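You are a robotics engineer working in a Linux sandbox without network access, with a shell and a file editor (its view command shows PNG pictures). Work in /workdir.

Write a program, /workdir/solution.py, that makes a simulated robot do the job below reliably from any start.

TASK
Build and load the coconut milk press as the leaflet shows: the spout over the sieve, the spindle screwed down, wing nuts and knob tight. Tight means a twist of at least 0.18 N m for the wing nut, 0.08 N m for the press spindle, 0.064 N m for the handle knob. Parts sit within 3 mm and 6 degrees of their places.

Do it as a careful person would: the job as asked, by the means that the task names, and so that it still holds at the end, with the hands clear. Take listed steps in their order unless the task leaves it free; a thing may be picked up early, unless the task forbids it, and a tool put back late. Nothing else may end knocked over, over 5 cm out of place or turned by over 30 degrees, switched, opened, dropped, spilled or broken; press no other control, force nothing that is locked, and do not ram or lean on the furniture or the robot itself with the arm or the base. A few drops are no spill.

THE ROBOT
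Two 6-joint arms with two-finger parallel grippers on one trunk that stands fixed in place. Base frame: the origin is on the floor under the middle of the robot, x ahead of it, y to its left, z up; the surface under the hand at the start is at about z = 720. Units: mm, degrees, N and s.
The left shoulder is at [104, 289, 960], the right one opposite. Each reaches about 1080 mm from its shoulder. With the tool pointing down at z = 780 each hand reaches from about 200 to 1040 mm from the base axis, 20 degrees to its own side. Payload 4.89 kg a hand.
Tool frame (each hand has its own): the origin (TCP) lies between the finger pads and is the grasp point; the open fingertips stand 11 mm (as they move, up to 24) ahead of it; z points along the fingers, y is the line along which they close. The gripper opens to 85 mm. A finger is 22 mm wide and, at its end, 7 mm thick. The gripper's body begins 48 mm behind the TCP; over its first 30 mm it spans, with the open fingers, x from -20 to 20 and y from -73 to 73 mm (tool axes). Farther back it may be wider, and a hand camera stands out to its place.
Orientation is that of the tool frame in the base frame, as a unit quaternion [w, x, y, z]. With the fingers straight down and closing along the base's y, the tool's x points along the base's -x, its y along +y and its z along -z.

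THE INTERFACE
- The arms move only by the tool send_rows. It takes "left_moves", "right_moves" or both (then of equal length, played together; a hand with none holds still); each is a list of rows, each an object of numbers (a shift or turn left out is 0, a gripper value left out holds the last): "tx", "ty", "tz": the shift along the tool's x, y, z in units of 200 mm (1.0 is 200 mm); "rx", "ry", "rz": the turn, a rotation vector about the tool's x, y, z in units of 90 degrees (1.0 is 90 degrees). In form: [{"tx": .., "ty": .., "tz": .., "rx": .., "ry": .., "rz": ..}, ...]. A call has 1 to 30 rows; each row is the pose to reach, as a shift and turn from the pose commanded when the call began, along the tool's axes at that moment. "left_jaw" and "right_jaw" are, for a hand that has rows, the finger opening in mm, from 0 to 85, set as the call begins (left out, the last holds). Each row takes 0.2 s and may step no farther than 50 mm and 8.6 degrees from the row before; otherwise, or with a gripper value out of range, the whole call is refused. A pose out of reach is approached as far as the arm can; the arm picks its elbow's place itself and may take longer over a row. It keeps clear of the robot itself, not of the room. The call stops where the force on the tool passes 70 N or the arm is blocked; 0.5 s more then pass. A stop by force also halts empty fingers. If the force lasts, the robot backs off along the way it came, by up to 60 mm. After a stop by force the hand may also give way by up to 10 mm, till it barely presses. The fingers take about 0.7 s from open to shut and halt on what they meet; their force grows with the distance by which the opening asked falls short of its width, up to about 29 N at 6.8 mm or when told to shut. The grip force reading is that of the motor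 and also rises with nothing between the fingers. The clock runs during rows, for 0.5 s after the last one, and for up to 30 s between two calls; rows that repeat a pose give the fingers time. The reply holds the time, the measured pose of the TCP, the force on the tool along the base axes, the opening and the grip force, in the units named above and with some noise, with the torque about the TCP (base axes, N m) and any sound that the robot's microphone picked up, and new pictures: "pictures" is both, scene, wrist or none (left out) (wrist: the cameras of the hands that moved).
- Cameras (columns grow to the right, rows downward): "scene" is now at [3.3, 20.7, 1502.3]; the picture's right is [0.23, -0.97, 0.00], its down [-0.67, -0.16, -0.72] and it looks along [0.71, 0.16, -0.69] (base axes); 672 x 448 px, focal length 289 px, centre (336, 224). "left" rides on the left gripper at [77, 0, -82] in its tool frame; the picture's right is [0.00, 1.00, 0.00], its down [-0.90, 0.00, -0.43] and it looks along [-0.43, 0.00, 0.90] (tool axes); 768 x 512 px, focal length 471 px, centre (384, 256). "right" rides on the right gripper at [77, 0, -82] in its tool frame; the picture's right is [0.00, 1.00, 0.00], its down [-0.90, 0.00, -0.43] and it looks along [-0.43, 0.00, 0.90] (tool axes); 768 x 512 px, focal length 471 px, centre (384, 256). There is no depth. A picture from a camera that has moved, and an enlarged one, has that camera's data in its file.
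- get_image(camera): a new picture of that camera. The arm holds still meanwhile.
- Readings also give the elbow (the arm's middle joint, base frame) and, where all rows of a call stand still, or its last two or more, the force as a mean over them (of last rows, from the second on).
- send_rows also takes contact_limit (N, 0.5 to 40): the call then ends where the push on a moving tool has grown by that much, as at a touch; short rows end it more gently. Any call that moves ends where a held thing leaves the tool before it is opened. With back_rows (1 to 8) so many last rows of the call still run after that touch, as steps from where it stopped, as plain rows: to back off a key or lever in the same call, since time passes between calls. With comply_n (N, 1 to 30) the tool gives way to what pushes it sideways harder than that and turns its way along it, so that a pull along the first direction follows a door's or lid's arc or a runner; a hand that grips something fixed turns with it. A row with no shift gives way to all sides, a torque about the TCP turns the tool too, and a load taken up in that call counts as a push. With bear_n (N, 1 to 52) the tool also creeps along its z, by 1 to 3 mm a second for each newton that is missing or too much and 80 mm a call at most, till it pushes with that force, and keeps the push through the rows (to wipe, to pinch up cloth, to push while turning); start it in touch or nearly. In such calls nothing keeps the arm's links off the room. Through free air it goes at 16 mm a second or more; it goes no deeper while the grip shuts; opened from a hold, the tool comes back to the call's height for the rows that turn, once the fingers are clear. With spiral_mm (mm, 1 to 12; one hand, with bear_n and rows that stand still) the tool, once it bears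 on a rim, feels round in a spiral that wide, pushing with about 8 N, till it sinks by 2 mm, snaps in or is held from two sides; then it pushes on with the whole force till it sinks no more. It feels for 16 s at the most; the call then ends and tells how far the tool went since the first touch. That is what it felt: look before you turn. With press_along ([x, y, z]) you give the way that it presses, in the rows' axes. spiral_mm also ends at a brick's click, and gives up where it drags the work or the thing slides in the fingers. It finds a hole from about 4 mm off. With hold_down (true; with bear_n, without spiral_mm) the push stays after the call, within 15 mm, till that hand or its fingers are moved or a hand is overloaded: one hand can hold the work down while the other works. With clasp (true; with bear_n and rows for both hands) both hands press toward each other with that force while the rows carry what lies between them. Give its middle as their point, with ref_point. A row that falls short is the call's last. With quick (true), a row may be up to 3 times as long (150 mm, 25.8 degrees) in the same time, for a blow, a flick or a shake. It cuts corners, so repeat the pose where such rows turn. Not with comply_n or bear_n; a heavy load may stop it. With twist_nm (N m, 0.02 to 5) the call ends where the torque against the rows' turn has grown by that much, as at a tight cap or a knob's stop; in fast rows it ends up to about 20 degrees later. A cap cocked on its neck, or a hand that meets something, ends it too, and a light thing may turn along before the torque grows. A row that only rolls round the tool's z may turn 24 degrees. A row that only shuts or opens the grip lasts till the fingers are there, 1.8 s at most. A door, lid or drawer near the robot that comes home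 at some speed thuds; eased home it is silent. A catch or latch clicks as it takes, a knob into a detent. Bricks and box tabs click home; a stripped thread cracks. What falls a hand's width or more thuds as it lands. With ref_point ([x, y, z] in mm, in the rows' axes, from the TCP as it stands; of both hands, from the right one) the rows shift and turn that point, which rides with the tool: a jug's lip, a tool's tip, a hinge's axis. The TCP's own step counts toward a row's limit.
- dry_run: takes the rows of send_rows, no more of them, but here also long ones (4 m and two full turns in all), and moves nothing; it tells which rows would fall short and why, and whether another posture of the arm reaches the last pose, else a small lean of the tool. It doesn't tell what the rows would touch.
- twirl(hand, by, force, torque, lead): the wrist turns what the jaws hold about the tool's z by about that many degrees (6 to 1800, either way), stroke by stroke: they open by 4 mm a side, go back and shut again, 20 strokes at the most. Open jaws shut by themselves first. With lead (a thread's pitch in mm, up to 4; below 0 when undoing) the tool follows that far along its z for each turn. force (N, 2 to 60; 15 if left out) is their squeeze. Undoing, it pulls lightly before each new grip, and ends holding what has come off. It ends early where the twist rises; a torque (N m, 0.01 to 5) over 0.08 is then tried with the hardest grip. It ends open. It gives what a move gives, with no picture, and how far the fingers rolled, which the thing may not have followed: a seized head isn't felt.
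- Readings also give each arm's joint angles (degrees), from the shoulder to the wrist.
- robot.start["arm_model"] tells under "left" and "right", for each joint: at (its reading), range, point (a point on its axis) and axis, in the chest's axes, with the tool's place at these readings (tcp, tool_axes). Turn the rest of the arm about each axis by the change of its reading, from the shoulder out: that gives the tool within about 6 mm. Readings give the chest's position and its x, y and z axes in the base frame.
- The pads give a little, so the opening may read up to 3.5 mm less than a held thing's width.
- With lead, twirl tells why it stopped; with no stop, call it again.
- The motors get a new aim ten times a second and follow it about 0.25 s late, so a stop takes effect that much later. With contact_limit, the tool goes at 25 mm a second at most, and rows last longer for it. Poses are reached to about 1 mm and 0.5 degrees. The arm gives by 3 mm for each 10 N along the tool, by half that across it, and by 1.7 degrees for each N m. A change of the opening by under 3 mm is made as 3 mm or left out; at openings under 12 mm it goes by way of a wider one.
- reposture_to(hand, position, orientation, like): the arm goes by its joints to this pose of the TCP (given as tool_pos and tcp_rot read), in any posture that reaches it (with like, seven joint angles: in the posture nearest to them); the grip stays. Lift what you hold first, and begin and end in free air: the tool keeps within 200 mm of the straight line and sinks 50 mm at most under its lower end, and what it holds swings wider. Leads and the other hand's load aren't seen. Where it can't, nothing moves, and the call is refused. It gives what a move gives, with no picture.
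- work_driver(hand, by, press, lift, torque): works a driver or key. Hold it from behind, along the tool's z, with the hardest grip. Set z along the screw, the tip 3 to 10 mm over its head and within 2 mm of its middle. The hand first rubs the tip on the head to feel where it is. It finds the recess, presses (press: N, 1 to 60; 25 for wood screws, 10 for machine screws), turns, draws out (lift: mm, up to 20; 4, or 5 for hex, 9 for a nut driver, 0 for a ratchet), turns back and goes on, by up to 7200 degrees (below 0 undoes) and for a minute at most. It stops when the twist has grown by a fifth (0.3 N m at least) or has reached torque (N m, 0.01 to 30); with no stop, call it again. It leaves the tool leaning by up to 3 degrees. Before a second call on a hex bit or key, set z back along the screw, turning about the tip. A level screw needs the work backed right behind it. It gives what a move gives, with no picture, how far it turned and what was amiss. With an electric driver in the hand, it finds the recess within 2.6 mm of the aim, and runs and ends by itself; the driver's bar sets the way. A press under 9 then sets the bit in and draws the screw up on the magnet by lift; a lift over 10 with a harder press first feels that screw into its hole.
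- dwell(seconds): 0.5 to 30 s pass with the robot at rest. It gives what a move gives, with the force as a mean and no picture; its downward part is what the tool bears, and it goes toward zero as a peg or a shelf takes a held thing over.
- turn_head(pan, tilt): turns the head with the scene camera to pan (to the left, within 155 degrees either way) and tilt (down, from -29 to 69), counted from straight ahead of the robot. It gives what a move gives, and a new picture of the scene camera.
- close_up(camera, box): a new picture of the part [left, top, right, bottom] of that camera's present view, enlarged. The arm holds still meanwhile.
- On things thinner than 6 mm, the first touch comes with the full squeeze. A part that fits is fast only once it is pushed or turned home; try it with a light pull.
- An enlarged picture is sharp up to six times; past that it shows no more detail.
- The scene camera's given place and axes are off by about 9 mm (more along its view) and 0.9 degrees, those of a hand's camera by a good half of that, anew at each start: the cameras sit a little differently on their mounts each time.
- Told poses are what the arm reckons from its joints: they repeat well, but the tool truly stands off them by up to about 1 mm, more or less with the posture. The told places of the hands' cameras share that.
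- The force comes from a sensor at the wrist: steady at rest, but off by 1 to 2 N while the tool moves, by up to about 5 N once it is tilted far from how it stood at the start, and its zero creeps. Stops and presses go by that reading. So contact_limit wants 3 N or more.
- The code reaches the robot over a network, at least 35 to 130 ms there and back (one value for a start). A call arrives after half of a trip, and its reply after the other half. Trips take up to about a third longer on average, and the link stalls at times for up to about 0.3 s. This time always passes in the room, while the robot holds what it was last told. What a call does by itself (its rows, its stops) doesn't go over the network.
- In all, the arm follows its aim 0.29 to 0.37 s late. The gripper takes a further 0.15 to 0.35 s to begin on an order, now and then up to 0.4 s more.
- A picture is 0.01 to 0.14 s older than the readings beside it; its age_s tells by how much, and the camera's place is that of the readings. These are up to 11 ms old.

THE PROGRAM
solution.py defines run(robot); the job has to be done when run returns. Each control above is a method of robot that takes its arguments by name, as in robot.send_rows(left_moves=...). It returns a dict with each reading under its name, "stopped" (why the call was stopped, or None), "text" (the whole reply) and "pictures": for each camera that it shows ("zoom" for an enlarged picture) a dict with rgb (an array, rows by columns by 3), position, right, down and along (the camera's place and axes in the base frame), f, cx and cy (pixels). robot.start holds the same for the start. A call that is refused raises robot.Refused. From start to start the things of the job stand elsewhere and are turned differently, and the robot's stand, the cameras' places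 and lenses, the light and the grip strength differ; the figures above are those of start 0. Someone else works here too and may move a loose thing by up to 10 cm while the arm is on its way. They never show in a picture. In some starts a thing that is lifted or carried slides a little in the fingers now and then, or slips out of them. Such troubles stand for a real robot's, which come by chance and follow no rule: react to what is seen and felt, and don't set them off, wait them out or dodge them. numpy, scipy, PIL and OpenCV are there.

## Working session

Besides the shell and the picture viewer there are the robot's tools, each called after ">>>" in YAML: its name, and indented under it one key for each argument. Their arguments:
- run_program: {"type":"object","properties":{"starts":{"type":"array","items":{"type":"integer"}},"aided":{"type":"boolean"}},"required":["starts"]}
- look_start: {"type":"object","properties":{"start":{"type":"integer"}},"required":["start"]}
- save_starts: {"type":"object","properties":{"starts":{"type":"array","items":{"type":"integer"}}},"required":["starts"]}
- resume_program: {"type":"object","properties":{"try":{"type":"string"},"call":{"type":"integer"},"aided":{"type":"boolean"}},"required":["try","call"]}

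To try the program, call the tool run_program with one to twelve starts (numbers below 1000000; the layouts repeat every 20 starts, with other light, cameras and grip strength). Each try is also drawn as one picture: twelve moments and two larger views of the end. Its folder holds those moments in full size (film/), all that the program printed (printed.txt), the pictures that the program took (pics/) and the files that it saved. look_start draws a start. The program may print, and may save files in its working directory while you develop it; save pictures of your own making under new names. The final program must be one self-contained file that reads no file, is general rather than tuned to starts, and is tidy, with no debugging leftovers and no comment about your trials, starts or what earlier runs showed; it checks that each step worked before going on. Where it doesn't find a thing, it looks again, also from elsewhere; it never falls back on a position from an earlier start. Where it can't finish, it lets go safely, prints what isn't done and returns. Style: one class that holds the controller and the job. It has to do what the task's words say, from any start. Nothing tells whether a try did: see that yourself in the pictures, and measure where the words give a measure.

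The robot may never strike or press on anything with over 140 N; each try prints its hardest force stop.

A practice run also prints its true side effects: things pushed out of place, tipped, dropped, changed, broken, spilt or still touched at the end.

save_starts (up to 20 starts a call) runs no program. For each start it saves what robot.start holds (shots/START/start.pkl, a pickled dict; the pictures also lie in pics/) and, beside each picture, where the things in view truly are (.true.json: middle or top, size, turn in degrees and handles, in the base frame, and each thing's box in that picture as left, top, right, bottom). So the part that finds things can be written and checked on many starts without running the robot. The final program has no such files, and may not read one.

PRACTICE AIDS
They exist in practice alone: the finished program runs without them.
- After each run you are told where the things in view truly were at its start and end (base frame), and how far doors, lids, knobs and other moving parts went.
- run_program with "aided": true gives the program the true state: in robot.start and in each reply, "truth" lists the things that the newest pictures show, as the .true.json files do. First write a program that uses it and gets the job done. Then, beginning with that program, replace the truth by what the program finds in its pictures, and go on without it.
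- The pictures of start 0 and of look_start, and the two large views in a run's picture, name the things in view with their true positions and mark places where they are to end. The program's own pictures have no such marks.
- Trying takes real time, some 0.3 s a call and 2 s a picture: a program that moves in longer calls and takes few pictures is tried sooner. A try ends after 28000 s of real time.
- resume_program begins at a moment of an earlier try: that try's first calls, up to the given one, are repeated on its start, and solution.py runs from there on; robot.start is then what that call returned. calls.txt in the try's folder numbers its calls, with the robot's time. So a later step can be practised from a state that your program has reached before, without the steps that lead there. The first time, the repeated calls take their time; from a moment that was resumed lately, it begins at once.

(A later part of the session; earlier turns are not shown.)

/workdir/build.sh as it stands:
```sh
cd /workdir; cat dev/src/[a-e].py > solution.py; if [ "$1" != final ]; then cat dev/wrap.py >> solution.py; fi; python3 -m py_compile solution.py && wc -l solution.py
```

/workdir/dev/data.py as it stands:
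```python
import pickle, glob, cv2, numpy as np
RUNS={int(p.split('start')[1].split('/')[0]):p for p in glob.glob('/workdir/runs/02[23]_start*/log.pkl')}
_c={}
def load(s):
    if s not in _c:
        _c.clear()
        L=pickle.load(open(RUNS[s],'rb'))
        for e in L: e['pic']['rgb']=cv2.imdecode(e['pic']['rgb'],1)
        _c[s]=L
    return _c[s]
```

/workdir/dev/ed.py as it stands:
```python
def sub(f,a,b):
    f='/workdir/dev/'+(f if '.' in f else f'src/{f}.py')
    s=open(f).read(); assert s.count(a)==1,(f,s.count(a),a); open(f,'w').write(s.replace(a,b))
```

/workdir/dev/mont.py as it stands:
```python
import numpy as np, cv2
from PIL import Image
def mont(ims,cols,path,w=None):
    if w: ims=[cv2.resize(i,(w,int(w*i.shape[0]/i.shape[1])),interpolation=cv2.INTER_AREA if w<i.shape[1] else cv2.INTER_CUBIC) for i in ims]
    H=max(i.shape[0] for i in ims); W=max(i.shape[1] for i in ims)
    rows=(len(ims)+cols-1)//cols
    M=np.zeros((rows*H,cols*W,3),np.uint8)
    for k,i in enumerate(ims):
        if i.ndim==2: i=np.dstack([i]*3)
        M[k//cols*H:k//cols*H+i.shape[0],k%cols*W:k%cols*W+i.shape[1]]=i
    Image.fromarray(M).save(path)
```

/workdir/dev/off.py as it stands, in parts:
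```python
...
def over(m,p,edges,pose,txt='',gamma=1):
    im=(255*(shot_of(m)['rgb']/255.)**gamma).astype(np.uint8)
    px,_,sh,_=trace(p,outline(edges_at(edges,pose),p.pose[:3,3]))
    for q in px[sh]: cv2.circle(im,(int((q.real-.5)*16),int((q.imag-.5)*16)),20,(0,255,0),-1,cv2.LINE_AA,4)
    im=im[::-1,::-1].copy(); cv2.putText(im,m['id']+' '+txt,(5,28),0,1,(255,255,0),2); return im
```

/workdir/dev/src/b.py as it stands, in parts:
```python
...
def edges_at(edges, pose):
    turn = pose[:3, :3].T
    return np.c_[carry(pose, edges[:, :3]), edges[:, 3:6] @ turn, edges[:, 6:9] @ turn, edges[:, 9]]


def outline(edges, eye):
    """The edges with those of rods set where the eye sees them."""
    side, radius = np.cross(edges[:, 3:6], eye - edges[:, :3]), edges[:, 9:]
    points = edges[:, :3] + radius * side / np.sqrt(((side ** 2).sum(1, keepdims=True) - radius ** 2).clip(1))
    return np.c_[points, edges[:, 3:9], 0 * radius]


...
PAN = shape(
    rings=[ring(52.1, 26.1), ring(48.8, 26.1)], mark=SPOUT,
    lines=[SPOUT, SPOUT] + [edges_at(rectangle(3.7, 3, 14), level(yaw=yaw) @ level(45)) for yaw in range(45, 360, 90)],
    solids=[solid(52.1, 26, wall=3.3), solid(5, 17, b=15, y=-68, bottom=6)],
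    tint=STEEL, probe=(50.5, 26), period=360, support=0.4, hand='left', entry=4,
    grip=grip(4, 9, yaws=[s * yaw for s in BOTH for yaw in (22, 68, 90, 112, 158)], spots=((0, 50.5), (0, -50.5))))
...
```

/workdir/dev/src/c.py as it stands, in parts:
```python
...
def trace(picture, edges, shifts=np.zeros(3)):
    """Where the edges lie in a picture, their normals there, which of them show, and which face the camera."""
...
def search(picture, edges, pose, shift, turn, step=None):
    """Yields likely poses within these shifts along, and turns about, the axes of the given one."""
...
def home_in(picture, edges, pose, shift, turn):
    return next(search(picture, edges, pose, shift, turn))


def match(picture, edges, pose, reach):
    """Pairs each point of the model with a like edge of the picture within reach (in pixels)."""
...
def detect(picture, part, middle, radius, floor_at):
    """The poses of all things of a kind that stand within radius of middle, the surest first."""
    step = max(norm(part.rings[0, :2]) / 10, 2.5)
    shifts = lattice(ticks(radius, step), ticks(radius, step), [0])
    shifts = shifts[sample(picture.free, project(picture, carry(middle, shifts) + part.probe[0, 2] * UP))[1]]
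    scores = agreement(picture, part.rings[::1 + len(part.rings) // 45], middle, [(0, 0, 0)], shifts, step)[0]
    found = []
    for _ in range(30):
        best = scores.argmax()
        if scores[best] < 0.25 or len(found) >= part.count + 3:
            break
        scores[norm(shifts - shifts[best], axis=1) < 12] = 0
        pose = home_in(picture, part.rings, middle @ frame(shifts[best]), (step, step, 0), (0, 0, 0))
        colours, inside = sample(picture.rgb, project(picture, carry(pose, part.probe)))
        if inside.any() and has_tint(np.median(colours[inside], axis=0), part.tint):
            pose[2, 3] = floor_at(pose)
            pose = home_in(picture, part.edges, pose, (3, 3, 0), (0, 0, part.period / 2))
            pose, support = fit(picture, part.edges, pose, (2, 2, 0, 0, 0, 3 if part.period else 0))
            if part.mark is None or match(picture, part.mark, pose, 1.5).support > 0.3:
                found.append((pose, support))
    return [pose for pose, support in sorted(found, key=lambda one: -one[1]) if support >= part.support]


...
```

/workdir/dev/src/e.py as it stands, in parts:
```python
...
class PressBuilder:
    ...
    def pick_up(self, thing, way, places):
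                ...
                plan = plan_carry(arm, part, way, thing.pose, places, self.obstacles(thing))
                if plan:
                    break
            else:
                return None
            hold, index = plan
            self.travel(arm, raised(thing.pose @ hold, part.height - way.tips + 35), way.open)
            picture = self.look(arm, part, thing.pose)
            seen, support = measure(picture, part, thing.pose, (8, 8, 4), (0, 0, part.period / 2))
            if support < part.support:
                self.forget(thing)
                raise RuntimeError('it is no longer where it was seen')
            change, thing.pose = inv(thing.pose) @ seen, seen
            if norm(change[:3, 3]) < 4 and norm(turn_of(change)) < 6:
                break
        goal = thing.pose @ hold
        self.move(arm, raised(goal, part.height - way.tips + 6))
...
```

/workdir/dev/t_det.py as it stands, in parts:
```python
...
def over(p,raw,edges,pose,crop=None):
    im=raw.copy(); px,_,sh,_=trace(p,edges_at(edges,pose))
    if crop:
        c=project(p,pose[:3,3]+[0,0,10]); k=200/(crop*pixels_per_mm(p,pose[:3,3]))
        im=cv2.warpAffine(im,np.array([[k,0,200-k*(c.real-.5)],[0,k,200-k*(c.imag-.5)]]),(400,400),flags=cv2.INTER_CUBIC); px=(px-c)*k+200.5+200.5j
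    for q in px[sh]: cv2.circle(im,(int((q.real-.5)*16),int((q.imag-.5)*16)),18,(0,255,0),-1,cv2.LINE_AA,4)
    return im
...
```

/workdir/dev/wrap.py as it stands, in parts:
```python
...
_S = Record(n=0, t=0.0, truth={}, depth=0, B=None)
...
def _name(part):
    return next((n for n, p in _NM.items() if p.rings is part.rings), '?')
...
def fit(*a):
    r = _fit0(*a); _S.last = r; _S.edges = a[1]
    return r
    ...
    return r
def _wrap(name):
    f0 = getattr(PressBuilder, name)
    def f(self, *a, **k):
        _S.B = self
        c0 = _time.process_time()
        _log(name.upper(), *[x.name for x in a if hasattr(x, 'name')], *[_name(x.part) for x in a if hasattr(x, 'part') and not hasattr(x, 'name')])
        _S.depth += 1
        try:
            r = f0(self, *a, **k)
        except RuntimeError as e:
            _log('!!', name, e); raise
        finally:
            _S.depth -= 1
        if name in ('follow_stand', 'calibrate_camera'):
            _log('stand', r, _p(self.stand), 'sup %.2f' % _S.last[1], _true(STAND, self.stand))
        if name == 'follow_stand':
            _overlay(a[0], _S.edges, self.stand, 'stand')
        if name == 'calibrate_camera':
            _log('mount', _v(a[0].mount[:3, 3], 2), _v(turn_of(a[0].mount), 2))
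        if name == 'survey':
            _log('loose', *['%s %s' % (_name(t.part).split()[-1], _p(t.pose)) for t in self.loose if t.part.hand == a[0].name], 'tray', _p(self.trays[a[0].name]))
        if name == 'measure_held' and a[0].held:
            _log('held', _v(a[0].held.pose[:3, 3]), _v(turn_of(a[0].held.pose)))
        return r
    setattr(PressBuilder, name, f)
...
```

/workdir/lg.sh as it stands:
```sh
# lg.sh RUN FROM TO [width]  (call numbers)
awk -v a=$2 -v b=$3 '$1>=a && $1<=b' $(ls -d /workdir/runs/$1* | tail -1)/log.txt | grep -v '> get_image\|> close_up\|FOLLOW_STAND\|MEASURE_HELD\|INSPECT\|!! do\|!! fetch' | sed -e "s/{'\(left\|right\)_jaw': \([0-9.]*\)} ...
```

```bash
cd /workdir/dev; cat > /tmp/e2.py <<'E'
from ed import sub
sub('c',"""            pose = home_in(picture, part.edges, pose, (3, 3, 0), (0, 0, part.period / 2))
            pose, support = fit(picture, part.edges, pose, (2, 2, 0, 0, 0, 3 if part.period else 0))
            if part.mark is None or match(picture, part.mark, pose, 1.5).support > 0.3:
                found.append((pose, support))
""","""            guesses = itertools.islice(search(picture, part.edges, pose, (3, 3, 0), (0, 0, part.period / 2)), 5)
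            fits = (fit(picture, part.edges, guess, (2, 2, 0, 0, 0, 3 if part.period else 0)) for guess in guesses)
            marked = (one for one in fits if part.mark is None or match(picture, part.mark, one[0], 1.5).support > 0.3)
            found += itertools.islice(marked, 1)
""")
sub('e',"(8, 8, 4), (0, 0, part.period / 2))","(8, 8, 4), (0, 0, 20 if part is PAN else part.period / 2))")
sub('t_det.py',"trace(p,edges_at(edges,pose))\n    if crop","trace(p,outline(edges_at(edges,pose),p.pose[:3,3]))\n    if crop")
sub('wrap.py',"def _wrap(name):","""_detect0 = detect
def detect(picture, part, middle, radius, floor_at):
    r = _detect0(picture, part, middle, radius, floor_at)
    with open('detects.pkl', 'ab') as f:
        _pk.dump(dict(n=_S.n, mount=inv(picture.told) @ picture.pose, free=cv2.imencode('.png', picture.free)[1], name=_name(part), middle=middle, radius=radius, got=r, truth=[t for t in _S.truth if t['name'] == _name(part)], tool=picture.tool, trays=dict(_S.B.trays), stand=_S.B.stand), f)
    return r
def _wrap(name):""")
E
PYTHONPATH=. python3 /tmp/e2.py; timeout 570 python3 t_det.py 2>&1 | cut -c1-420
```

```text
press stand hits 22 sup [0.51 0.81 0.84] yawmax 0.2 t 0.8 MISS [] FALSE 0 []
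catch beaker hits 18 sup [0.55 0.75 0.82] yawmax 0.0 t 0.2 MISS [] FALSE 21 [(22, 'tray1', 1, [750.0, 176.0], 0.51), (25, 'tray0', 1, [831.0, 216.0], 0.47), (32, 'tray0', 1, [795.0, 23.0], 0.47)]
milk sieve hits 19 sup [0.69 0.8  0.82] yawmax 0.0 t 0.2 MISS [] FALSE 8 [(27, 'tray0', 1, [727.0, 108.0], 0.4), (22, 'tray1', 1, [755.0, 155.0], 0.39), (35, 'tray0', 1, [631.0, -21.0], 0.39)]
drip pan hits 18 sup [0.46 0.57 0.6 ] yawmax 7.7 t 0.6 MISS [] FALSE 0 []
strainer dish hits 17 sup [0.52 0.6  0.69] yawmax 0.0 t 0.1 MISS [(38, 'tray1', np.float64(0.53))] FALSE 0 []
press cylinder hits 19 sup [0.39 0.75 0.82] yawmax 0.0 t 0.1 MISS [] FALSE 4 [(20, 'tray1', 1, [864.0, 436.0], 0.45), (38, 'tray1', 0, [900.0, 457.0], 0.45), (24, 'tray1', 1, [862.0, 194.0], 0.33)]
coconut bundle hits 22 sup [0.6  0.72 0.76] yawmax 0.0 t 0.2 MISS [] FALSE 21 [(25, 'tray0', 1, [669.0, 379.0], 0.61), (37, 'tray0', 1, [691.0, 215.0], 0.58), (20, 'tray0', 1, [699.0, 364.0], 0.57)]
wooden plunger hits 21 sup [0.7  0.76 0.79] yawmax 0.0 t 0.1 MISS [(38, 'tray0', np.float64(0.05))] FALSE 9 [(37, 'tray1', 1, [825.0, 42.0], 0.44), (22, 'tray0', 1, [850.0, 166.0], 0.39), (38, 'tray1', 1, [905.0, 92.0], 0.39)]
cross beam hits 19 sup [0.84 0.9  0.93] yawmax 0.1 t 0.4 MISS [] FALSE 8 [(22, 'tray0', 1, [869.0, -73.0], 0.36), (28, 'tray0', 1, [888.0, -255.0], 0.35), (32, 'tray0', 1, [909.0, -215.0], 0.34)]
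turning handle hits 19 sup [0.68 0.75 0.77] yawmax 2.0 t 0.3 MISS [] FALSE 7 [(24, 'tray1', 1, [779.0, -490.0], 0.42), (22, 'tray1', 1, [882.0, -68.0], 0.38), (35, 'tray0', 1, [949.0, -122.0], 0.37)]
wing nut hits 35 sup [0.55 0.68 0.74] yawmax 18.5 t 0.2 MISS [] FALSE 12 [(35, 'tray0', 2, [846.0, 6.0], 0.54), (38, 'tray1', 2, [915.0, -520.0], 0.45), (37, 'tray0', 2, [826.0, -206.0], 0.42)]
press spindle hits 20 sup [0.62 0.68 0.73] yawmax 8.6 t 0.2 MISS [] FALSE 5 [(37, 'tray0', 1, [814.0, -310.0], 0.36), (27, 'tray1', 1, [944.0, -12.0], 0.34), (28, 'tray1', 1, [762.0, -110.0], 0.34)]
handle knob hits 19 sup [0.54 0.59 0.71] yawmax 0.0 t 0.2 MISS [] FALSE 12 [(38, 'tray0', 1, [831.0, -117.0], 0.44), (22, 'tray0', 1, [830.0, -484.0], 0.43), (24, 'tray1', 1, [924.0, -678.0], 0.41)]
```

```bash
cd /workdir; bash build.sh
```

```text
1306 solution.py
```

>>> run_program:
  starts: [21,23,33]
  aided: true

```text
start 21: the program ran to its end; ended at 931 s after 542 calls; force stops 0; side effects: none; picture: runs/028_start21/film.png
truly, at the start (base frame, mm): press stand middle [757.0, 40.0, 817.0], turned 164.0 degrees; catch beaker middle [695.0, 280.0, 742.0], turned -99.0 degrees; milk sieve middle [784.0, 266.0, 734.0], turned -99.0 degrees; drip pan middle [917.0, 381.0, 738.0], turned 85.0 degrees; strainer dish middle [875.0, 268.0, 733.0], turned -99.0 degrees; press cylinder middle [726.0, 442.0, 757.0], turned -99.0 degrees; coconut bundle middle [751.0, 352.0, 742.0], turned -99.0 degrees; wooden plunger middle [708.0, -171.0, 744.0], turned -90.0 degrees; cross beam middle [903.0, -246.0, 732.0], turned -90.0 degrees; turning handle middle [794.0, -317.0, 729.0], turned -151.0 degrees; wing nut middle [731.0, -233.0, 734.0], turned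 10.0 degrees; wing nut middle [690.0, -410.0, 730.0], turned 54.0 degrees; press spindle middle [793.0, -161.0, 765.0], turned -90.0 degrees; handle knob middle [853.0, -195.0, 733.0], turned -31.0 degrees; teal spindle tray middle [798.0, -246.0, 733.0], turned -90.0 degrees; teal press tray middle [801.0, 350.0, 726.0], turned -99.0 degrees
truly, at the end (base frame, mm): press stand middle [757.0, 40.0, 817.0], turned 164.0 degrees; catch beaker middle [773.0, 94.0, 752.0], turned -54.0 degrees; milk sieve middle [773.0, 94.0, 766.0], turned -40.0 degrees; drip pan middle [752.0, 19.0, 791.0], turned 165.0 degrees; strainer dish middle [748.0, 3.0, 791.0], turned -145.0 degrees; press cylinder middle [748.0, 3.0, 820.0], turned -129.0 degrees; coconut bundle middle [748.0, 5.0, 805.0], turned -116.0 degrees; wooden plunger middle [748.0, 2.0, 843.0], turned -76.0 degrees; cross beam middle [747.0, 2.0, 893.0], turned 164.0 degrees; turning handle middle [746.0, 2.0, 928.0], turned -136.0 degrees; wing nut middle [831.0, -22.0, 911.0], turned -10.0 degrees; press spindle middle [747.0, 2.0, 904.0], turned -76.0 degrees; handle knob middle [747.0, 2.0, 943.0], turned -3.0 degrees
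catch beaker: it is no longer where it was seen
coconut bundle: it sits 2.8 mm and 0 degrees off
The press is built and loaded.

start 23: the program ran to its end; ended at 1073 s after 623 calls; force stops 0; side effects: none; picture: runs/028_start23/film.png
truly, at the start (base frame, mm): press stand middle [730.0, 40.0, 817.0], turned 177.0 degrees; catch beaker middle [685.0, 305.0, 742.0], turned -100.0 degrees; milk sieve middle [774.0, 289.0, 734.0], turned -100.0 degrees; drip pan middle [887.0, 425.0, 737.0], turned -51.0 degrees; strainer dish middle [865.0, 288.0, 733.0], turned -100.0 degrees; press cylinder middle [721.0, 466.0, 757.0], turned -100.0 degrees; coconut bundle middle [743.0, 376.0, 742.0], turned -100.0 degrees; wooden plunger middle [658.0, -171.0, 744.0], turned -90.0 degrees; cross beam middle [853.0, -246.0, 732.0], turned -90.0 degrees; turning handle middle [788.0, -291.0, 729.0], turned -90.0 degrees; wing nut middle [670.0, -298.0, 734.0], turned -58.0 degrees; wing nut middle [635.0, -359.0, 734.0], turned 101.0 degrees; press spindle middle [743.0, -161.0, 765.0], turned -90.0 degrees; handle knob middle [710.0, -402.0, 729.0], turned -161.0 degrees; teal press tray middle [794.0, 372.0, 726.0], turned -100.0 degrees; teal spindle tray middle [748.0, -246.0, 733.0], turned -90.0 degrees
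truly, at the end (base frame, mm): press stand middle [730.0, 40.0, 817.0], turned 177.0 degrees; catch beaker middle [733.0, 95.0, 752.0], turned -178.0 degrees; milk sieve middle [732.0, 94.0, 766.0], turned -179.0 degrees; drip pan middle [729.0, 17.0, 791.0], turned 177.0 degrees; strainer dish middle [728.0, -2.0, 791.0], turned -132.0 degrees; press cylinder middle [728.0, -2.0, 820.0], turned -134.0 degrees; coconut bundle middle [729.0, -2.0, 805.0], turned -136.0 degrees; wooden plunger middle [729.0, -2.0, 843.0], turned -78.0 degrees; cross beam middle [728.0, 0.0, 893.0], turned 177.0 degrees; turning handle middle [728.0, 0.0, 928.0], turned -4.0 degrees; press spindle middle [728.0, 0.0, 904.0], turned -64.0 degrees; handle knob middle [728.0, 0.0, 943.0], turned -40.0 degrees
turning handle: it sits 7.9 mm and 4 degrees off
handle knob: it sits 5.2 mm and 2 degrees off
handle knob: it sits 5.2 mm and 3 degrees off
handle knob: it sits 5.2 mm and 3 degrees off
handle knob: it sits 4.8 mm and 3 degrees off
handle knob: it sits 5.3 mm and 3 degrees off
Gave up: it sits 5.3 mm and 3 degrees off
Not done: handle knob

start 33: the program ran to its end; ended at 933 s after 550 calls; force stops 0; side effects: none; picture: runs/028_start33/film.png
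truly, at the start (base frame, mm): press stand middle [775.0, -45.0, 817.0], turned -176.0 degrees; catch beaker middle [591.0, 219.0, 742.0], turned -105.0 degrees; milk sieve middle [678.0, 195.0, 734.0], turned -105.0 degrees; drip pan middle [777.0, 318.0, 737.0], turned -105.0 degrees; strainer dish middle [769.0, 186.0, 733.0], turned -105.0 degrees; press cylinder middle [641.0, 376.0, 757.0], turned -105.0 degrees; coconut bundle middle [655.0, 284.0, 742.0], turned -105.0 degrees; wooden plunger middle [622.0, -267.0, 744.0], turned -98.0 degrees; cross beam middle [804.0, -368.0, 732.0], turned -98.0 degrees; turning handle middle [734.0, -404.0, 729.0], turned -98.0 degrees; wing nut middle [606.0, -441.0, 734.0], turned -5.0 degrees; wing nut middle [564.0, -393.0, 734.0], turned 168.0 degrees; press spindle middle [707.0, -269.0, 765.0], turned -98.0 degrees; handle knob middle [693.0, -354.0, 733.0], turned -56.0 degrees; teal press tray middle [705.0, 276.0, 726.0], turned -105.0 degrees; teal spindle tray middle [700.0, -354.0, 733.0], turned -98.0 degrees
truly, at the end (base frame, mm): press stand middle [775.0, -45.0, 817.0], turned -177.0 degrees; catch beaker middle [772.0, 10.0, 752.0], turned -177.0 degrees; milk sieve middle [774.0, 9.0, 766.0], turned -162.0 degrees; drip pan middle [777.0, -69.0, 791.0], turned -176.0 degrees; strainer dish middle [778.0, -86.0, 791.0], turned -117.0 degrees; press cylinder middle [778.0, -85.0, 820.0], turned -147.0 degrees; coconut bundle middle [779.0, -85.0, 805.0], turned -131.0 degrees; wooden plunger middle [779.0, -85.0, 843.0], turned -80.0 degrees; cross beam middle [778.0, -86.0, 893.0], turned -176.0 degrees; turning handle middle [779.0, -86.0, 928.0], turned 8.0 degrees; wing nut middle [690.0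, -91.0, 911.0], turned -3.0 degrees; press spindle middle [778.0, -86.0, 904.0], turned -52.0 degrees; handle knob middle [778.0, -86.0, 943.0], turned -40.0 degrees; ladle middle [417.0, 875.0, 802.0], turned -11.0 degrees; teal spindle tray middle [700.0, -354.0, 733.0], turned -98.0 degrees
The press is built and loaded.
```

```bash
cd /workdir; cat runs/028_start23/printed.txt | head -30; ls runs/028_start23; grep -n "DO \|SCREW_DOWN\|!!" runs/028_start23/log.txt | cut -c1-90 | tr '\n' ';' | sed 's/  */ /g'
```

```text
turning handle: it sits 7.9 mm and 4 degrees off
handle knob: it sits 5.2 mm and 2 degrees off
handle knob: it sits 5.2 mm and 3 degrees off
handle knob: it sits 5.2 mm and 3 degrees off
handle knob: it sits 4.8 mm and 3 degrees off
handle knob: it sits 5.3 mm and 3 degrees off
Gave up: it sits 5.3 mm and 3 degrees off
Not done: handle knob
calls.txt
detects.pkl
film
film.png
log.txt
measures.pkl
ov
pics
printed.txt
solution.py
48: 30 55.7 DO catch beaker;82: 47 82.3 DO milk sieve;116: 64 108.7 DO drip pan;150: 81 139.2 DO strainer dish;184: 98 164.7 DO press cylinder;218: 115 192.5 DO coconut bundle;252: 132 219.1 DO plunger;288: 150 252.3 DO cross beam;322: 167 284.4 DO first wing nut;356: 184 312.2 SCREW_DOWN first wing nut;445: 263 447.2 DO second wing nut;479: 280 475.0 SCREW_DOWN second wing nut;579: 370 620.1 DO press spindle;637: 401 665.9 SCREW_DOWN press spindle;699: 453 773.8 DO turning handle;733: 470 803.4 !! check it sits 7.9 mm and 4 degrees off;734: 470 803.4 !! do it sits 7.9 mm and 4 degrees off;737: 471 806.6 DO turning handle;738: 471 806.6 DO handle knob;772: 488 833.0 SCREW_DOWN handle knob;831: 537 935.2 !! check it sits 5.2 mm and 2 degrees off;832: 537 935.2 !! do it sits 5.2 mm and 2 degrees off;835: 538 938.5 DO handle knob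;836: 538 938.5 SCREW_DOWN handle knob;866: 558 967.8 !! check it sits 5.2 mm and 3 degrees off;867: 558 967.8 !! do it sits 5.2 mm and 3 degrees off;870: 559 971.2 DO handle knob;871: 559 971.2 SCREW_DOWN handle knob;898: 576 997.9 !! check it sits 5.2 mm and 3 degrees off;899: 576 997.9 !! do it sits 5.2 mm and 3 degrees off;902: 577 1001.4 DO handle knob;903: 577 1001.4 SCREW_DOWN handle knob;934: 598 1031.2 !! check it sits 4.8 mm and 3 degrees off;935: 598 1031.2 !! do it sits 4.8 mm and 3 degrees off;938: 599 1034.6 DO handle knob;939: 599 1034.6 SCREW_DOWN handle knob;970: 620 1064.7 !! check it sits 5.3 mm and 3 degrees off;971: 620 1064.7 !! do it sits 5.3 mm and 3 degrees off;
```

View /workdir/runs/028_start33/film.png

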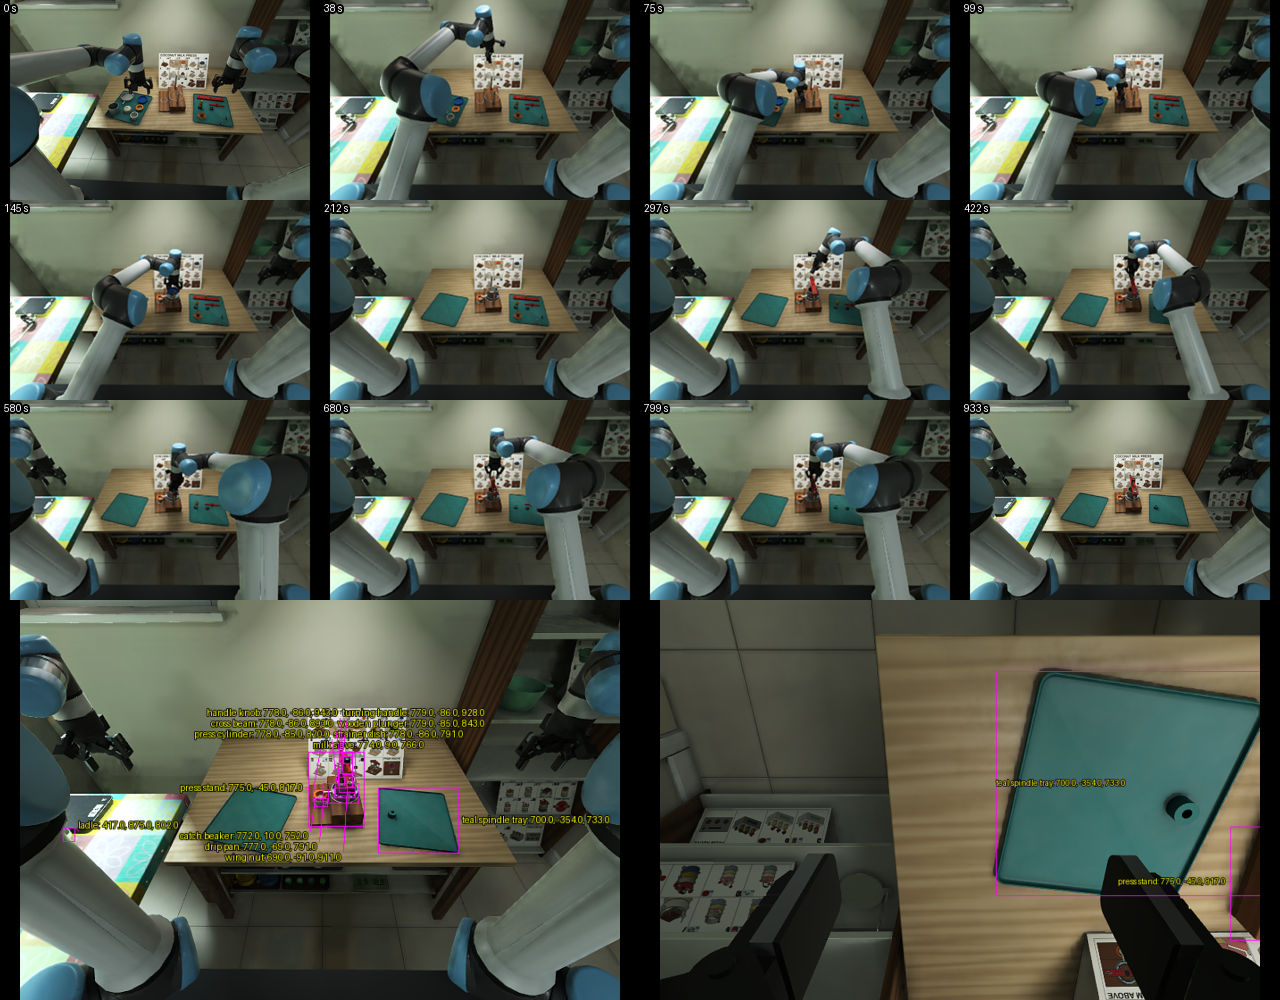

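```bash
cd /workdir; bash lg.sh 028_start23 184 200 150; echo ...; bash lg.sh 028_start23 240 263 150; echo ...;  bash lg.sh 028_start23 370 453 150 | grep -v "jaw0.0\|jaw37"
```

```text
 184 312.2 measure wing nut exp (815.1 -3.1 907.7 y26.8) got (815.8 -2.9 907.7 y27.4) sup 0.80 TRUE (816.0 -5.0 908.0 y-153.0)
 184 312.2 SCREW_DOWN first wing nut
 185 314.3 > r 3 jaw48.0 [830.6 -1.1 1014.2] j7=-0 w=48.4 F[-0.4 0.3 -0.3] T[-0.01 -0.07 -0.03] 
 186 314.3 stand True (727.2 1.4 719.2 y176.8) sup 0.74 TRUE (727.9 0.1 720.0 y177.0)
 187 314.3 measure wing nut exp (815.7 -3.2 907.7 y27.5) got (815.4 -3.3 907.7 y27.6) sup 0.87 TRUE (816.0 -5.0 908.0 y-153.0)
 188 316.8 > r 3 jaw48.0 [816.1 -3.1 968.6] j7=-7 w=48.4 F[-0.1 0.0 0.0] T[0.02 -0.01 0.02] 
 189 319.9 > r 12 cl4 [815.6 -3.9 927.8] j7=-8 w=48.4 F[0.1 0.1 -0.1] T[0.01 0.03 0.01] 
 190 321.4 > r 1 jaw0.0 [815.6 -3.9 927.9] j7=-8 w=16.8 F[0.3 -0.3 0.2] T[-0.01 -0.01 0.01] 
 191 323.8 > r 8 {'twist_nm': 0.1} [815.2 -4.2 927.3] j7=160 w=16.8 F[-0.7 -3.1 -0.1] T[-0.01 0.02 0.03] 
 192 325.2 > r 1 jaw48.0 [815.2 -3.2 927.1] j7=160 w=48.4 F[0.1 0.0 -0.4] T[0.02 0.01 0.02] 
 193 326.2 > r 1 [815.1 -3.2 927.1] j7=159 w=48.4 F[0.3 -0.3 -0.4] T[0.07 0.05 0.01] 
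 194 328.8 > r 8 [815.1 -2.5 928.7] j7=-20 w=48.4 F[-0.1 0.7 0.2] T[-0.09 -0.02 0.00] 
 195 330.4 > r 1 jaw0.0 [815.5 -3.9 927.9] j7=-21 w=16.8 F[1.3 -2.1 0.0] T[0.01 -0.03 0.00] 
 196 332.7 > r 8 {'twist_nm': 0.1} [815.1 -4.2 927.3] j7=160 w=16.8 F[-0.7 -3.0 -0.7] T[-0.01 -0.08 0.01] 
 197 334.2 > r 1 jaw48.0 [815.4 -3.1 927.3] j7=160 w=48.4 F[-0.3 -0.4 -0.1] T[0.07 -0.03 0.01] 
 198 335.1 > r 1 [815.4 -3.1 927.3] j7=159 w=48.4 F[-0.5 -0.1 0.2] T[0.01 -0.08 -0.01] 
 199 337.4 > r 8 [815.4 -2.9 928.4] j7=-21 w=48.4 F[-0.3 0.6 -0.3] T[-0.07 -0.04 -0.01] 
 200 339.1 > r 1 jaw0.0 [815.8 -3.4 928.3] j7=-21 w=16.8 F[1.3 -2.0 0.2] T[-0.03 -0.09 -0.02] 
...
 240 412.7 > r 1 jaw0.0 [815.6 -3.7 927.9] j7=-21 w=16.8 F[1.2 -1.4 -0.2] T[-0.09 -0.07 0.01] 
 241 415.0 > r 8 {'twist_nm': 0.1} [815.4 -3.8 927.5] j7=160 w=16.8 F[0.5 -0.3 -0.3] T[-0.01 0.06 -0.03] 
 242 416.5 > r 1 jaw48.0 [815.4 -3.8 927.5] j7=160 w=48.4 F[-0.1 0.2 -0.2] T[-0.03 0.00 0.00] 
 243 417.4 > r 1 [815.4 -3.7 927.5] j7=159 w=48.4 F[-0.1 0.2 -0.2] T[-0.04 0.00 0.01] 
 244 419.7 > r 8 [815.4 -3.5 927.9] j7=-21 w=48.4 F[-0.3 0.1 -0.3] T[-0.03 -0.03 -0.01] 
 245 422.0 > r 1 jaw0.0 [815.6 -3.8 927.9] j7=-21 w=16.8 F[1.0 -1.4 0.6] T[-0.05 0.02 0.02] 
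 246 427.3 > r 23 {'twist_nm': 0.1} [815.3 -3.9 927.3] j7=160 w=16.5 F[-0.4 -0.8 0.2] T[-0.03 -0.03 0.04] 
 247 428.6 > r 1 jaw48.0 [815.3 -3.9 927.3] j7=160 w=48.4 F[0.2 0.2 0.4] T[-0.02 0.03 0.00] 
 248 429.5 > r 1 [815.3 -3.8 927.3] j7=159 w=48.4 F[-0.1 0.0 0.2] T[0.01 -0.01 -0.01] 
 249 431.8 > r 8 [815.4 -3.5 928.2] j7=-21 w=48.4 F[0.1 0.0 -0.2] T[-0.03 0.02 -0.01] 
 250 433.5 > r 1 jaw0.0 [815.6 -3.6 928.0] j7=-21 w=16.5 F[1.9 -1.6 0.2] T[0.02 0.04 0.02] 
 251 434.6 > r 23 {'twist_nm': 0.1} [815.5 -3.6 928.0] j7=-11 w=16.0 F[-0.1 -0.5 0.1] T[-0.03 -0.03 0.03] STOP row 3 (right hand): the torque grew by 
 252 435.9 > r 1 jaw48.0 [815.5 -3.6 928.0] j7=-11 w=47.9 F[0.1 -0.2 0.2] T[0.02 0.02 0.00] 
 253 436.8 > r 1 [815.5 -3.5 927.2] j7=-11 w=47.9 F[0.1 0.0 -0.2] T[0.01 0.01 0.00] 
 254 437.7 > r 1 [815.5 -3.6 927.2] j7=-11 w=47.9 F[0.1 -0.1 -0.3] T[0.01 0.02 -0.01] 
 255 439.4 > r 1 jaw0.0 [815.5 -3.6 927.2] j7=-11 w=16.0 F[-0.4 -0.1 0.2] T[0.05 -0.03 0.08] 
 256 440.3 > r 1 [815.5 -3.6 927.2] j7=-8 w=16.0 F[-0.2 0.6 0.5] T[-0.15 -0.11 0.21] 
 257 441.2 > r 1 [815.5 -3.6 927.2] j7=-6 w=16.0 F[0.1 0.4 -0.2] T[-0.03 -0.05 0.26] 
 258 442.1 > r 1 [815.5 -3.6 927.2] j7=-3 w=16.0 F[0.8 -0.6 0.5] T[0.09 -0.03 0.30] 
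 259 443.4 > r 1 jaw48.0 [815.5 -3.6 927.3] j7=-2 w=47.9 F[0.2 0.1 0.1] T[-0.02 0.03 0.00] 
 260 445.9 > r 9 cl9 [815.5 -3.4 968.2] j7=-2 w=47.9 F[0.0 0.5 0.0] T[-0.08 0.00 -0.01] 
 261 447.2 > r 3 [829.3 -1.7 1006.8] j7=-0 w=47.9 F[-0.3 0.6 0.0] T[-0.07 -0.03 -0.03] 
 261 447.2 CHECK right first wing nut
 262 447.2 stand True (727.6 2.0 719.1 y177.0) sup 0.74 TRUE (727.9 0.1 720.0 y177.0)
 263 447.2 measure wing nut exp (815.9 -2.5 900.1 y27.7) got (815.9 -2.4 900.1 y3.8) sup 0.80 TRUE (816.0 -4.0 901.0 y-176.0)
 263 447.2 DO second wing nut
 263 447.2 FETCH second wing nut
 263 447.2 SURVEY right
...
 370 620.1 measure wing nut exp (639.0 7.0 900.3 y27.4) got (638.7 6.8 901.8 y0.9 t1.1) sup 0.84 TRUE (640.0 6.0 901.0 y1.0)
 370 620.1 DO press spindle
 370 620.1 FETCH press spindle
 370 620.1 SURVEY right
 371 623.5 > r 8 jaw85.0 [704.7 -248.8 1031.2] j7=-0 w=84.8 F[0.0 0.4 0.5] T[-0.07 0.01 0.01] 
 372 623.5 loose spindle (742.5 -159.5 724.0 y-25.5) handle (787.7 -289.5 724.0 y-90.0) knob (709.2 -401.3 720.0 y-0.0) tray (747.3 -245.8 720.0 y90.2
 372 623.5 PICK_UP press spindle
 373 626.8 > r 6 jaw36.8 [742.9 -158.6 863.8] j7=6 w=37.2 F[0.3 0.4 -0.2] T[-0.07 0.05 -0.01] 
 374 626.8 measure press spindle exp (742.5 -159.5 724.0 y-25.5) got (742.8 -159.3 724.0 y-29.8) sup 0.69 TRUE (743.0 -161.0 724.0 y-90.0)
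 375 628.3 > r 2 [742.0 -159.8 834.6] j7=10 w=37.2 F[-0.2 0.7 0.3] T[-0.10 -0.04 0.00] 
 376 631.4 > r 12 cl4 [742.8 -159.8 794.0] j7=10 w=37.2 F[0.3 0.4 0.5] T[-0.07 0.03 -0.01] 
 378 634.8 > r 6 cl9 [743.3 -159.4 821.7] j7=10 w=26.9 F[0.2 0.0 -1.0] T[-0.01 0.03 -0.02] 
 378 634.8 PUT_IN right press spindle
 379 637.5 > r 10 [727.6 2.9 994.8] j7=-4 w=26.9 F[0.7 0.2 -1.1] T[-0.03 0.08 -0.02] 
 380 637.5 measure press spindle exp (728.0 2.9 924.8 y-3.6 t0.1) got (727.4 3.5 924.8 y-3.5 t0.1) sup 0.52 TRUE (728.0 2.0 924.0 y-64.0) tilt 1
 380 637.5 held [-0.1 1.1 70.0] [-46.6 173.6 0.1]
 381 637.5 stand True (726.9 1.6 719.2 y176.8) sup 0.65 TRUE (727.9 0.1 720.0 y177.0)
 382 639.3 > r 2 [729.0 -1.0 975.8] j7=-5 w=26.9 F[-0.5 0.5 -1.1] T[-0.06 -0.07 -0.01] 
 383 641.1 > r 24 cl4 [729.2 1.5 971.1] j7=-4 w=26.9 F[0.0 0.3 0.6] T[-0.04 -0.01 0.00] STOP row 6 touch
 384 642.6 > r 23 cl4 [729.2 1.5 971.1] j7=-4 w=26.9 F[0.5 0.4 0.9] T[-0.04 0.01 0.00] STOP row 4 touch
 385 644.7 > r 7 cl9 [729.0 1.4 1003.9] j7=-4 w=26.9 F[0.4 0.8 -1.3] T[-0.11 0.05 -0.02] 
 386 645.8 > r 2 [729.0 0.4 995.3] j7=-4 w=26.9 F[-0.2 0.0 -0.4] T[-0.01 -0.01 0.00] 
 387 645.8 measure press spindle exp (728.3 1.4 925.2 y-3.5 t0.4) got (728.3 1.4 925.2 y-3.3 t0.4) sup 0.52 TRUE (729.0 0.0 925.0 y-64.0) tilt 1
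 387 645.8 held [-0.0 1.1 70.0] [-46.2 173.7 0.1]
 388 645.8 stand True (727.0 1.6 719.1 y176.8) sup 0.64 TRUE (727.9 0.1 720.0 y177.0)
 389 647.6 > r 2 [728.6 0.1 975.7] j7=-4 w=26.9 F[0.0 0.3 -1.0] T[-0.05 0.00 -0.01] 
 390 649.3 > r 24 cl4 [728.6 0.1 971.3] j7=-4 w=26.9 F[-0.3 0.7 1.0] T[-0.10 -0.05 0.01] STOP row 5 touch
 391 650.7 > r 23 cl4 [728.6 0.1 971.3] j7=-4 w=26.9 F[0.0 0.7 1.2] T[-0.09 -0.05 0.00] STOP row 4 touch
 392 652.8 > r 7 cl9 [728.7 0.1 1003.8] j7=-4 w=26.9 F[0.0 0.3 -1.3] T[-0.05 0.00 -0.01] 
 393 654.0 > r 2 [728.7 1.3 995.6] j7=-5 w=26.9 F[0.0 0.0 -1.0] T[0.01 0.00 0.00] 
 394 654.0 measure press spindle exp (728.5 2.2 925.8 y-2.8 t0.1) got (728.5 2.2 925.8 y-2.9 t0.1) sup 0.53 TRUE (729.0 0.0 925.0 y-63.0) tilt 1
 394 654.0 held [-0.0 1.1 70.0] [-46.4 173.7 0.1]
 395 654.0 stand True (726.8 1.5 719.4 y176.8) sup 0.65 TRUE (727.9 0.1 720.0 y177.0)
 396 655.7 > r 2 [729.0 0.0 975.6] j7=-4 w=26.9 F[0.1 0.4 -0.6] T[-0.05 0.02 0.00] 
 397 660.9 > r 24 cl4 [727.5 0.3 943.9] j7=-4 w=26.9 F[-0.4 0.3 -0.2] T[-0.02 0.06 0.01] STOP row 23 touch
 398 662.2 > r 1 jaw36.8 [728.6 0.3 944.1] j7=-4 w=36.7 F[0.3 0.5 0.1] T[-0.08 0.02 0.00] 
 399 665.9 > r 15 cl9 [728.2 0.2 1013.7] j7=-4 w=36.7 F[-0.1 -0.1 -0.5] T[0.02 -0.01 -0.04] 
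 399 665.9 CHECK right press spindle
 400 665.9 stand True (726.9 1.4 719.1 y176.8) sup 0.64 TRUE (727.9 0.1 720.0 y177.0)
 401 665.9 measure press spindle exp (727.9 1.3 872.9 y-3.2) got (727.5 1.3 872.9 y-3.4) sup 0.67 TRUE (728.0 0.0 874.0 y-64.0)
 401 665.9 SCREW_DOWN press spindle
 403 667.9 stand True (727.2 1.3 719.5 y176.8) sup 0.63 TRUE (727.9 0.1 720.0 y177.0)
 404 667.9 measure press spindle exp (727.8 1.2 873.3 y-3.4) got (727.5 1.1 873.3 y-3.4) sup 0.63 TRUE (728.0 0.0 874.0 y-64.0)
 406 677.3 > r 12 cl4 [727.7 1.2 935.0] j7=-160 w=36.7 F[-0.3 0.5 0.5] T[-0.07 -0.04 0.00] 
 408 682.5 > r 14 {'twist_nm': 0.08} [727.7 0.5 933.8] j7=160 w=26.3 F[-0.6 -3.5 2.2] T[-0.07 0.05 0.01] 
 410 685.1 > r 1 [727.5 1.6 932.7] j7=160 w=37.2 F[0.0 0.5 0.2] T[-0.08 -0.01 -0.01] 
 411 688.6 > r 14 [727.5 1.8 934.7] j7=-160 w=37.2 F[0.2 0.7 0.2] T[-0.09 0.04 -0.01] 
 413 693.6 > r 14 {'twist_nm': 0.08} [727.4 0.4 933.6] j7=160 w=26.3 F[-1.4 -3.1 0.1] T[-0.10 -0.03 0.02] 
 415 696.2 > r 1 [727.4 1.2 933.6] j7=160 w=37.2 F[0.4 0.3 0.0] T[-0.03 0.05 -0.01] 
 416 699.7 > r 14 [727.3 1.3 935.2] j7=-160 w=37.5 F[-0.2 0.4 0.1] T[-0.05 -0.02 -0.02] 
 418 705.7 > r 14 {'twist_nm': 0.08} [727.3 0.2 933.9] j7=160 w=26.9 F[-1.1 -4.4 1.8] T[0.08 0.10 0.02] 
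 420 708.3 > r 1 [727.4 1.3 932.9] j7=160 w=37.5 F[0.7 0.6 0.6] T[-0.10 0.10 0.00] 
 421 711.8 > r 14 [727.3 1.0 934.8] j7=-160 w=37.5 F[0.2 0.4 0.0] T[-0.07 0.02 -0.01] 
 423 716.8 > r 14 {'twist_nm': 0.08} [727.2 0.4 933.2] j7=160 w=26.9 F[-1.8 -3.3 0.2] T[0.00 -0.05 0.01] 
 425 719.0 > r 1 [727.2 1.3 933.5] j7=160 w=37.5 F[0.4 0.2 -0.2] T[-0.01 0.04 -0.03] 
 426 722.5 > r 14 [727.1 1.1 935.2] j7=-160 w=37.5 F[0.0 0.1 0.2] T[-0.01 0.00 -0.01] 
 428 727.9 > r 14 {'twist_nm': 0.08} [726.9 0.1 933.6] j7=160 w=26.9 F[-1.6 -3.6 1.6] T[-0.07 0.04 0.02] 
 430 730.5 > r 1 [727.4 1.3 932.7] j7=160 w=37.5 F[0.4 0.4 0.4] T[-0.05 0.06 -0.02] 
 431 734.2 > r 14 [727.3 1.3 934.8] j7=-160 w=37.5 F[0.5 0.3 -0.4] T[-0.05 0.08 0.00] 
 433 739.0 > r 14 {'twist_nm': 0.08} [727.3 0.3 933.5] j7=160 w=26.9 F[-0.8 -3.1 0.2] T[-0.10 0.04 0.00] 
 435 741.6 > r 1 [727.4 1.2 933.6] j7=160 w=36.7 F[-0.3 0.4 -0.2] T[-0.07 -0.05 0.01] 
 436 745.1 > r 14 [727.3 1.3 935.3] j7=-160 w=36.7 F[0.4 0.8 0.2] T[-0.11 0.06 0.00] 
 438 753.1 > r 30 {'twist_nm': 0.08} [727.4 0.2 934.6] j7=66 w=26.9 F[0.1 -0.2 0.2] T[-0.01 0.09 -0.08] STOP row 30 (right hand): the torque grew by t
 440 755.3 > r 1 [727.5 1.3 932.3] j7=66 w=36.7 F[-0.4 -0.1 0.1] T[0.03 -0.05 0.00] 
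 441 758.0 > r 10 [727.4 1.3 932.3] j7=-160 w=36.7 F[-0.3 0.3 0.3] T[-0.04 -0.04 0.00] 
 443 760.5 > r 1 [727.6 0.5 932.2] j7=-157 w=26.9 F[-0.4 -4.1 0.3] T[0.02 0.00 0.11] 
 444 761.3 > r 1 [727.6 0.5 932.2] j7=-154 w=26.9 F[-0.2 -2.7 0.2] T[-0.09 0.04 0.11] 
 445 762.2 > r 1 [727.5 0.5 932.2] j7=-151 w=26.9 F[-1.0 -3.6 0.3] T[-0.02 -0.04 0.11] 
 446 763.2 > r 1 [727.5 0.5 932.1] j7=-149 w=26.9 F[-0.8 -3.8 0.3] T[0.01 0.00 0.15] 
 447 764.1 > r 1 [727.5 0.5 932.1] j7=-145 w=26.9 F[-0.6 -3.3 0.4] T[-0.04 0.02 0.15] 
 448 765.0 > r 1 [727.7 0.4 932.1] j7=-143 w=26.9 F[-0.6 -3.7 0.3] T[-0.01 -0.04 0.26] 
 450 768.9 > r 9 cl9 [727.7 1.4 974.5] j7=-142 w=36.7 F[0.4 0.4 -0.7] T[-0.06 0.04 -0.01] 
 451 773.8 > r 21 [753.5 10.0 1025.6] j7=0 w=36.7 F[-0.2 0.1 0.1] T[-0.02 -0.04 -0.01] 
 451 773.8 CHECK right press spindle
 452 773.8 stand True (726.8 1.6 719.5 y176.8) sup 0.62 TRUE (727.9 0.1 720.0 y177.0)
 453 773.8 measure press spindle exp (727.2 1.3 862.8 y-3.4) got (727.5 1.3 862.8 y-3.5) sup 0.64 TRUE (728.0 0.0 864.0 y-64.0)
 453 773.8 DO turning handle
 453 773.8 FETCH turning handle
 453 773.8 SURVEY right
```

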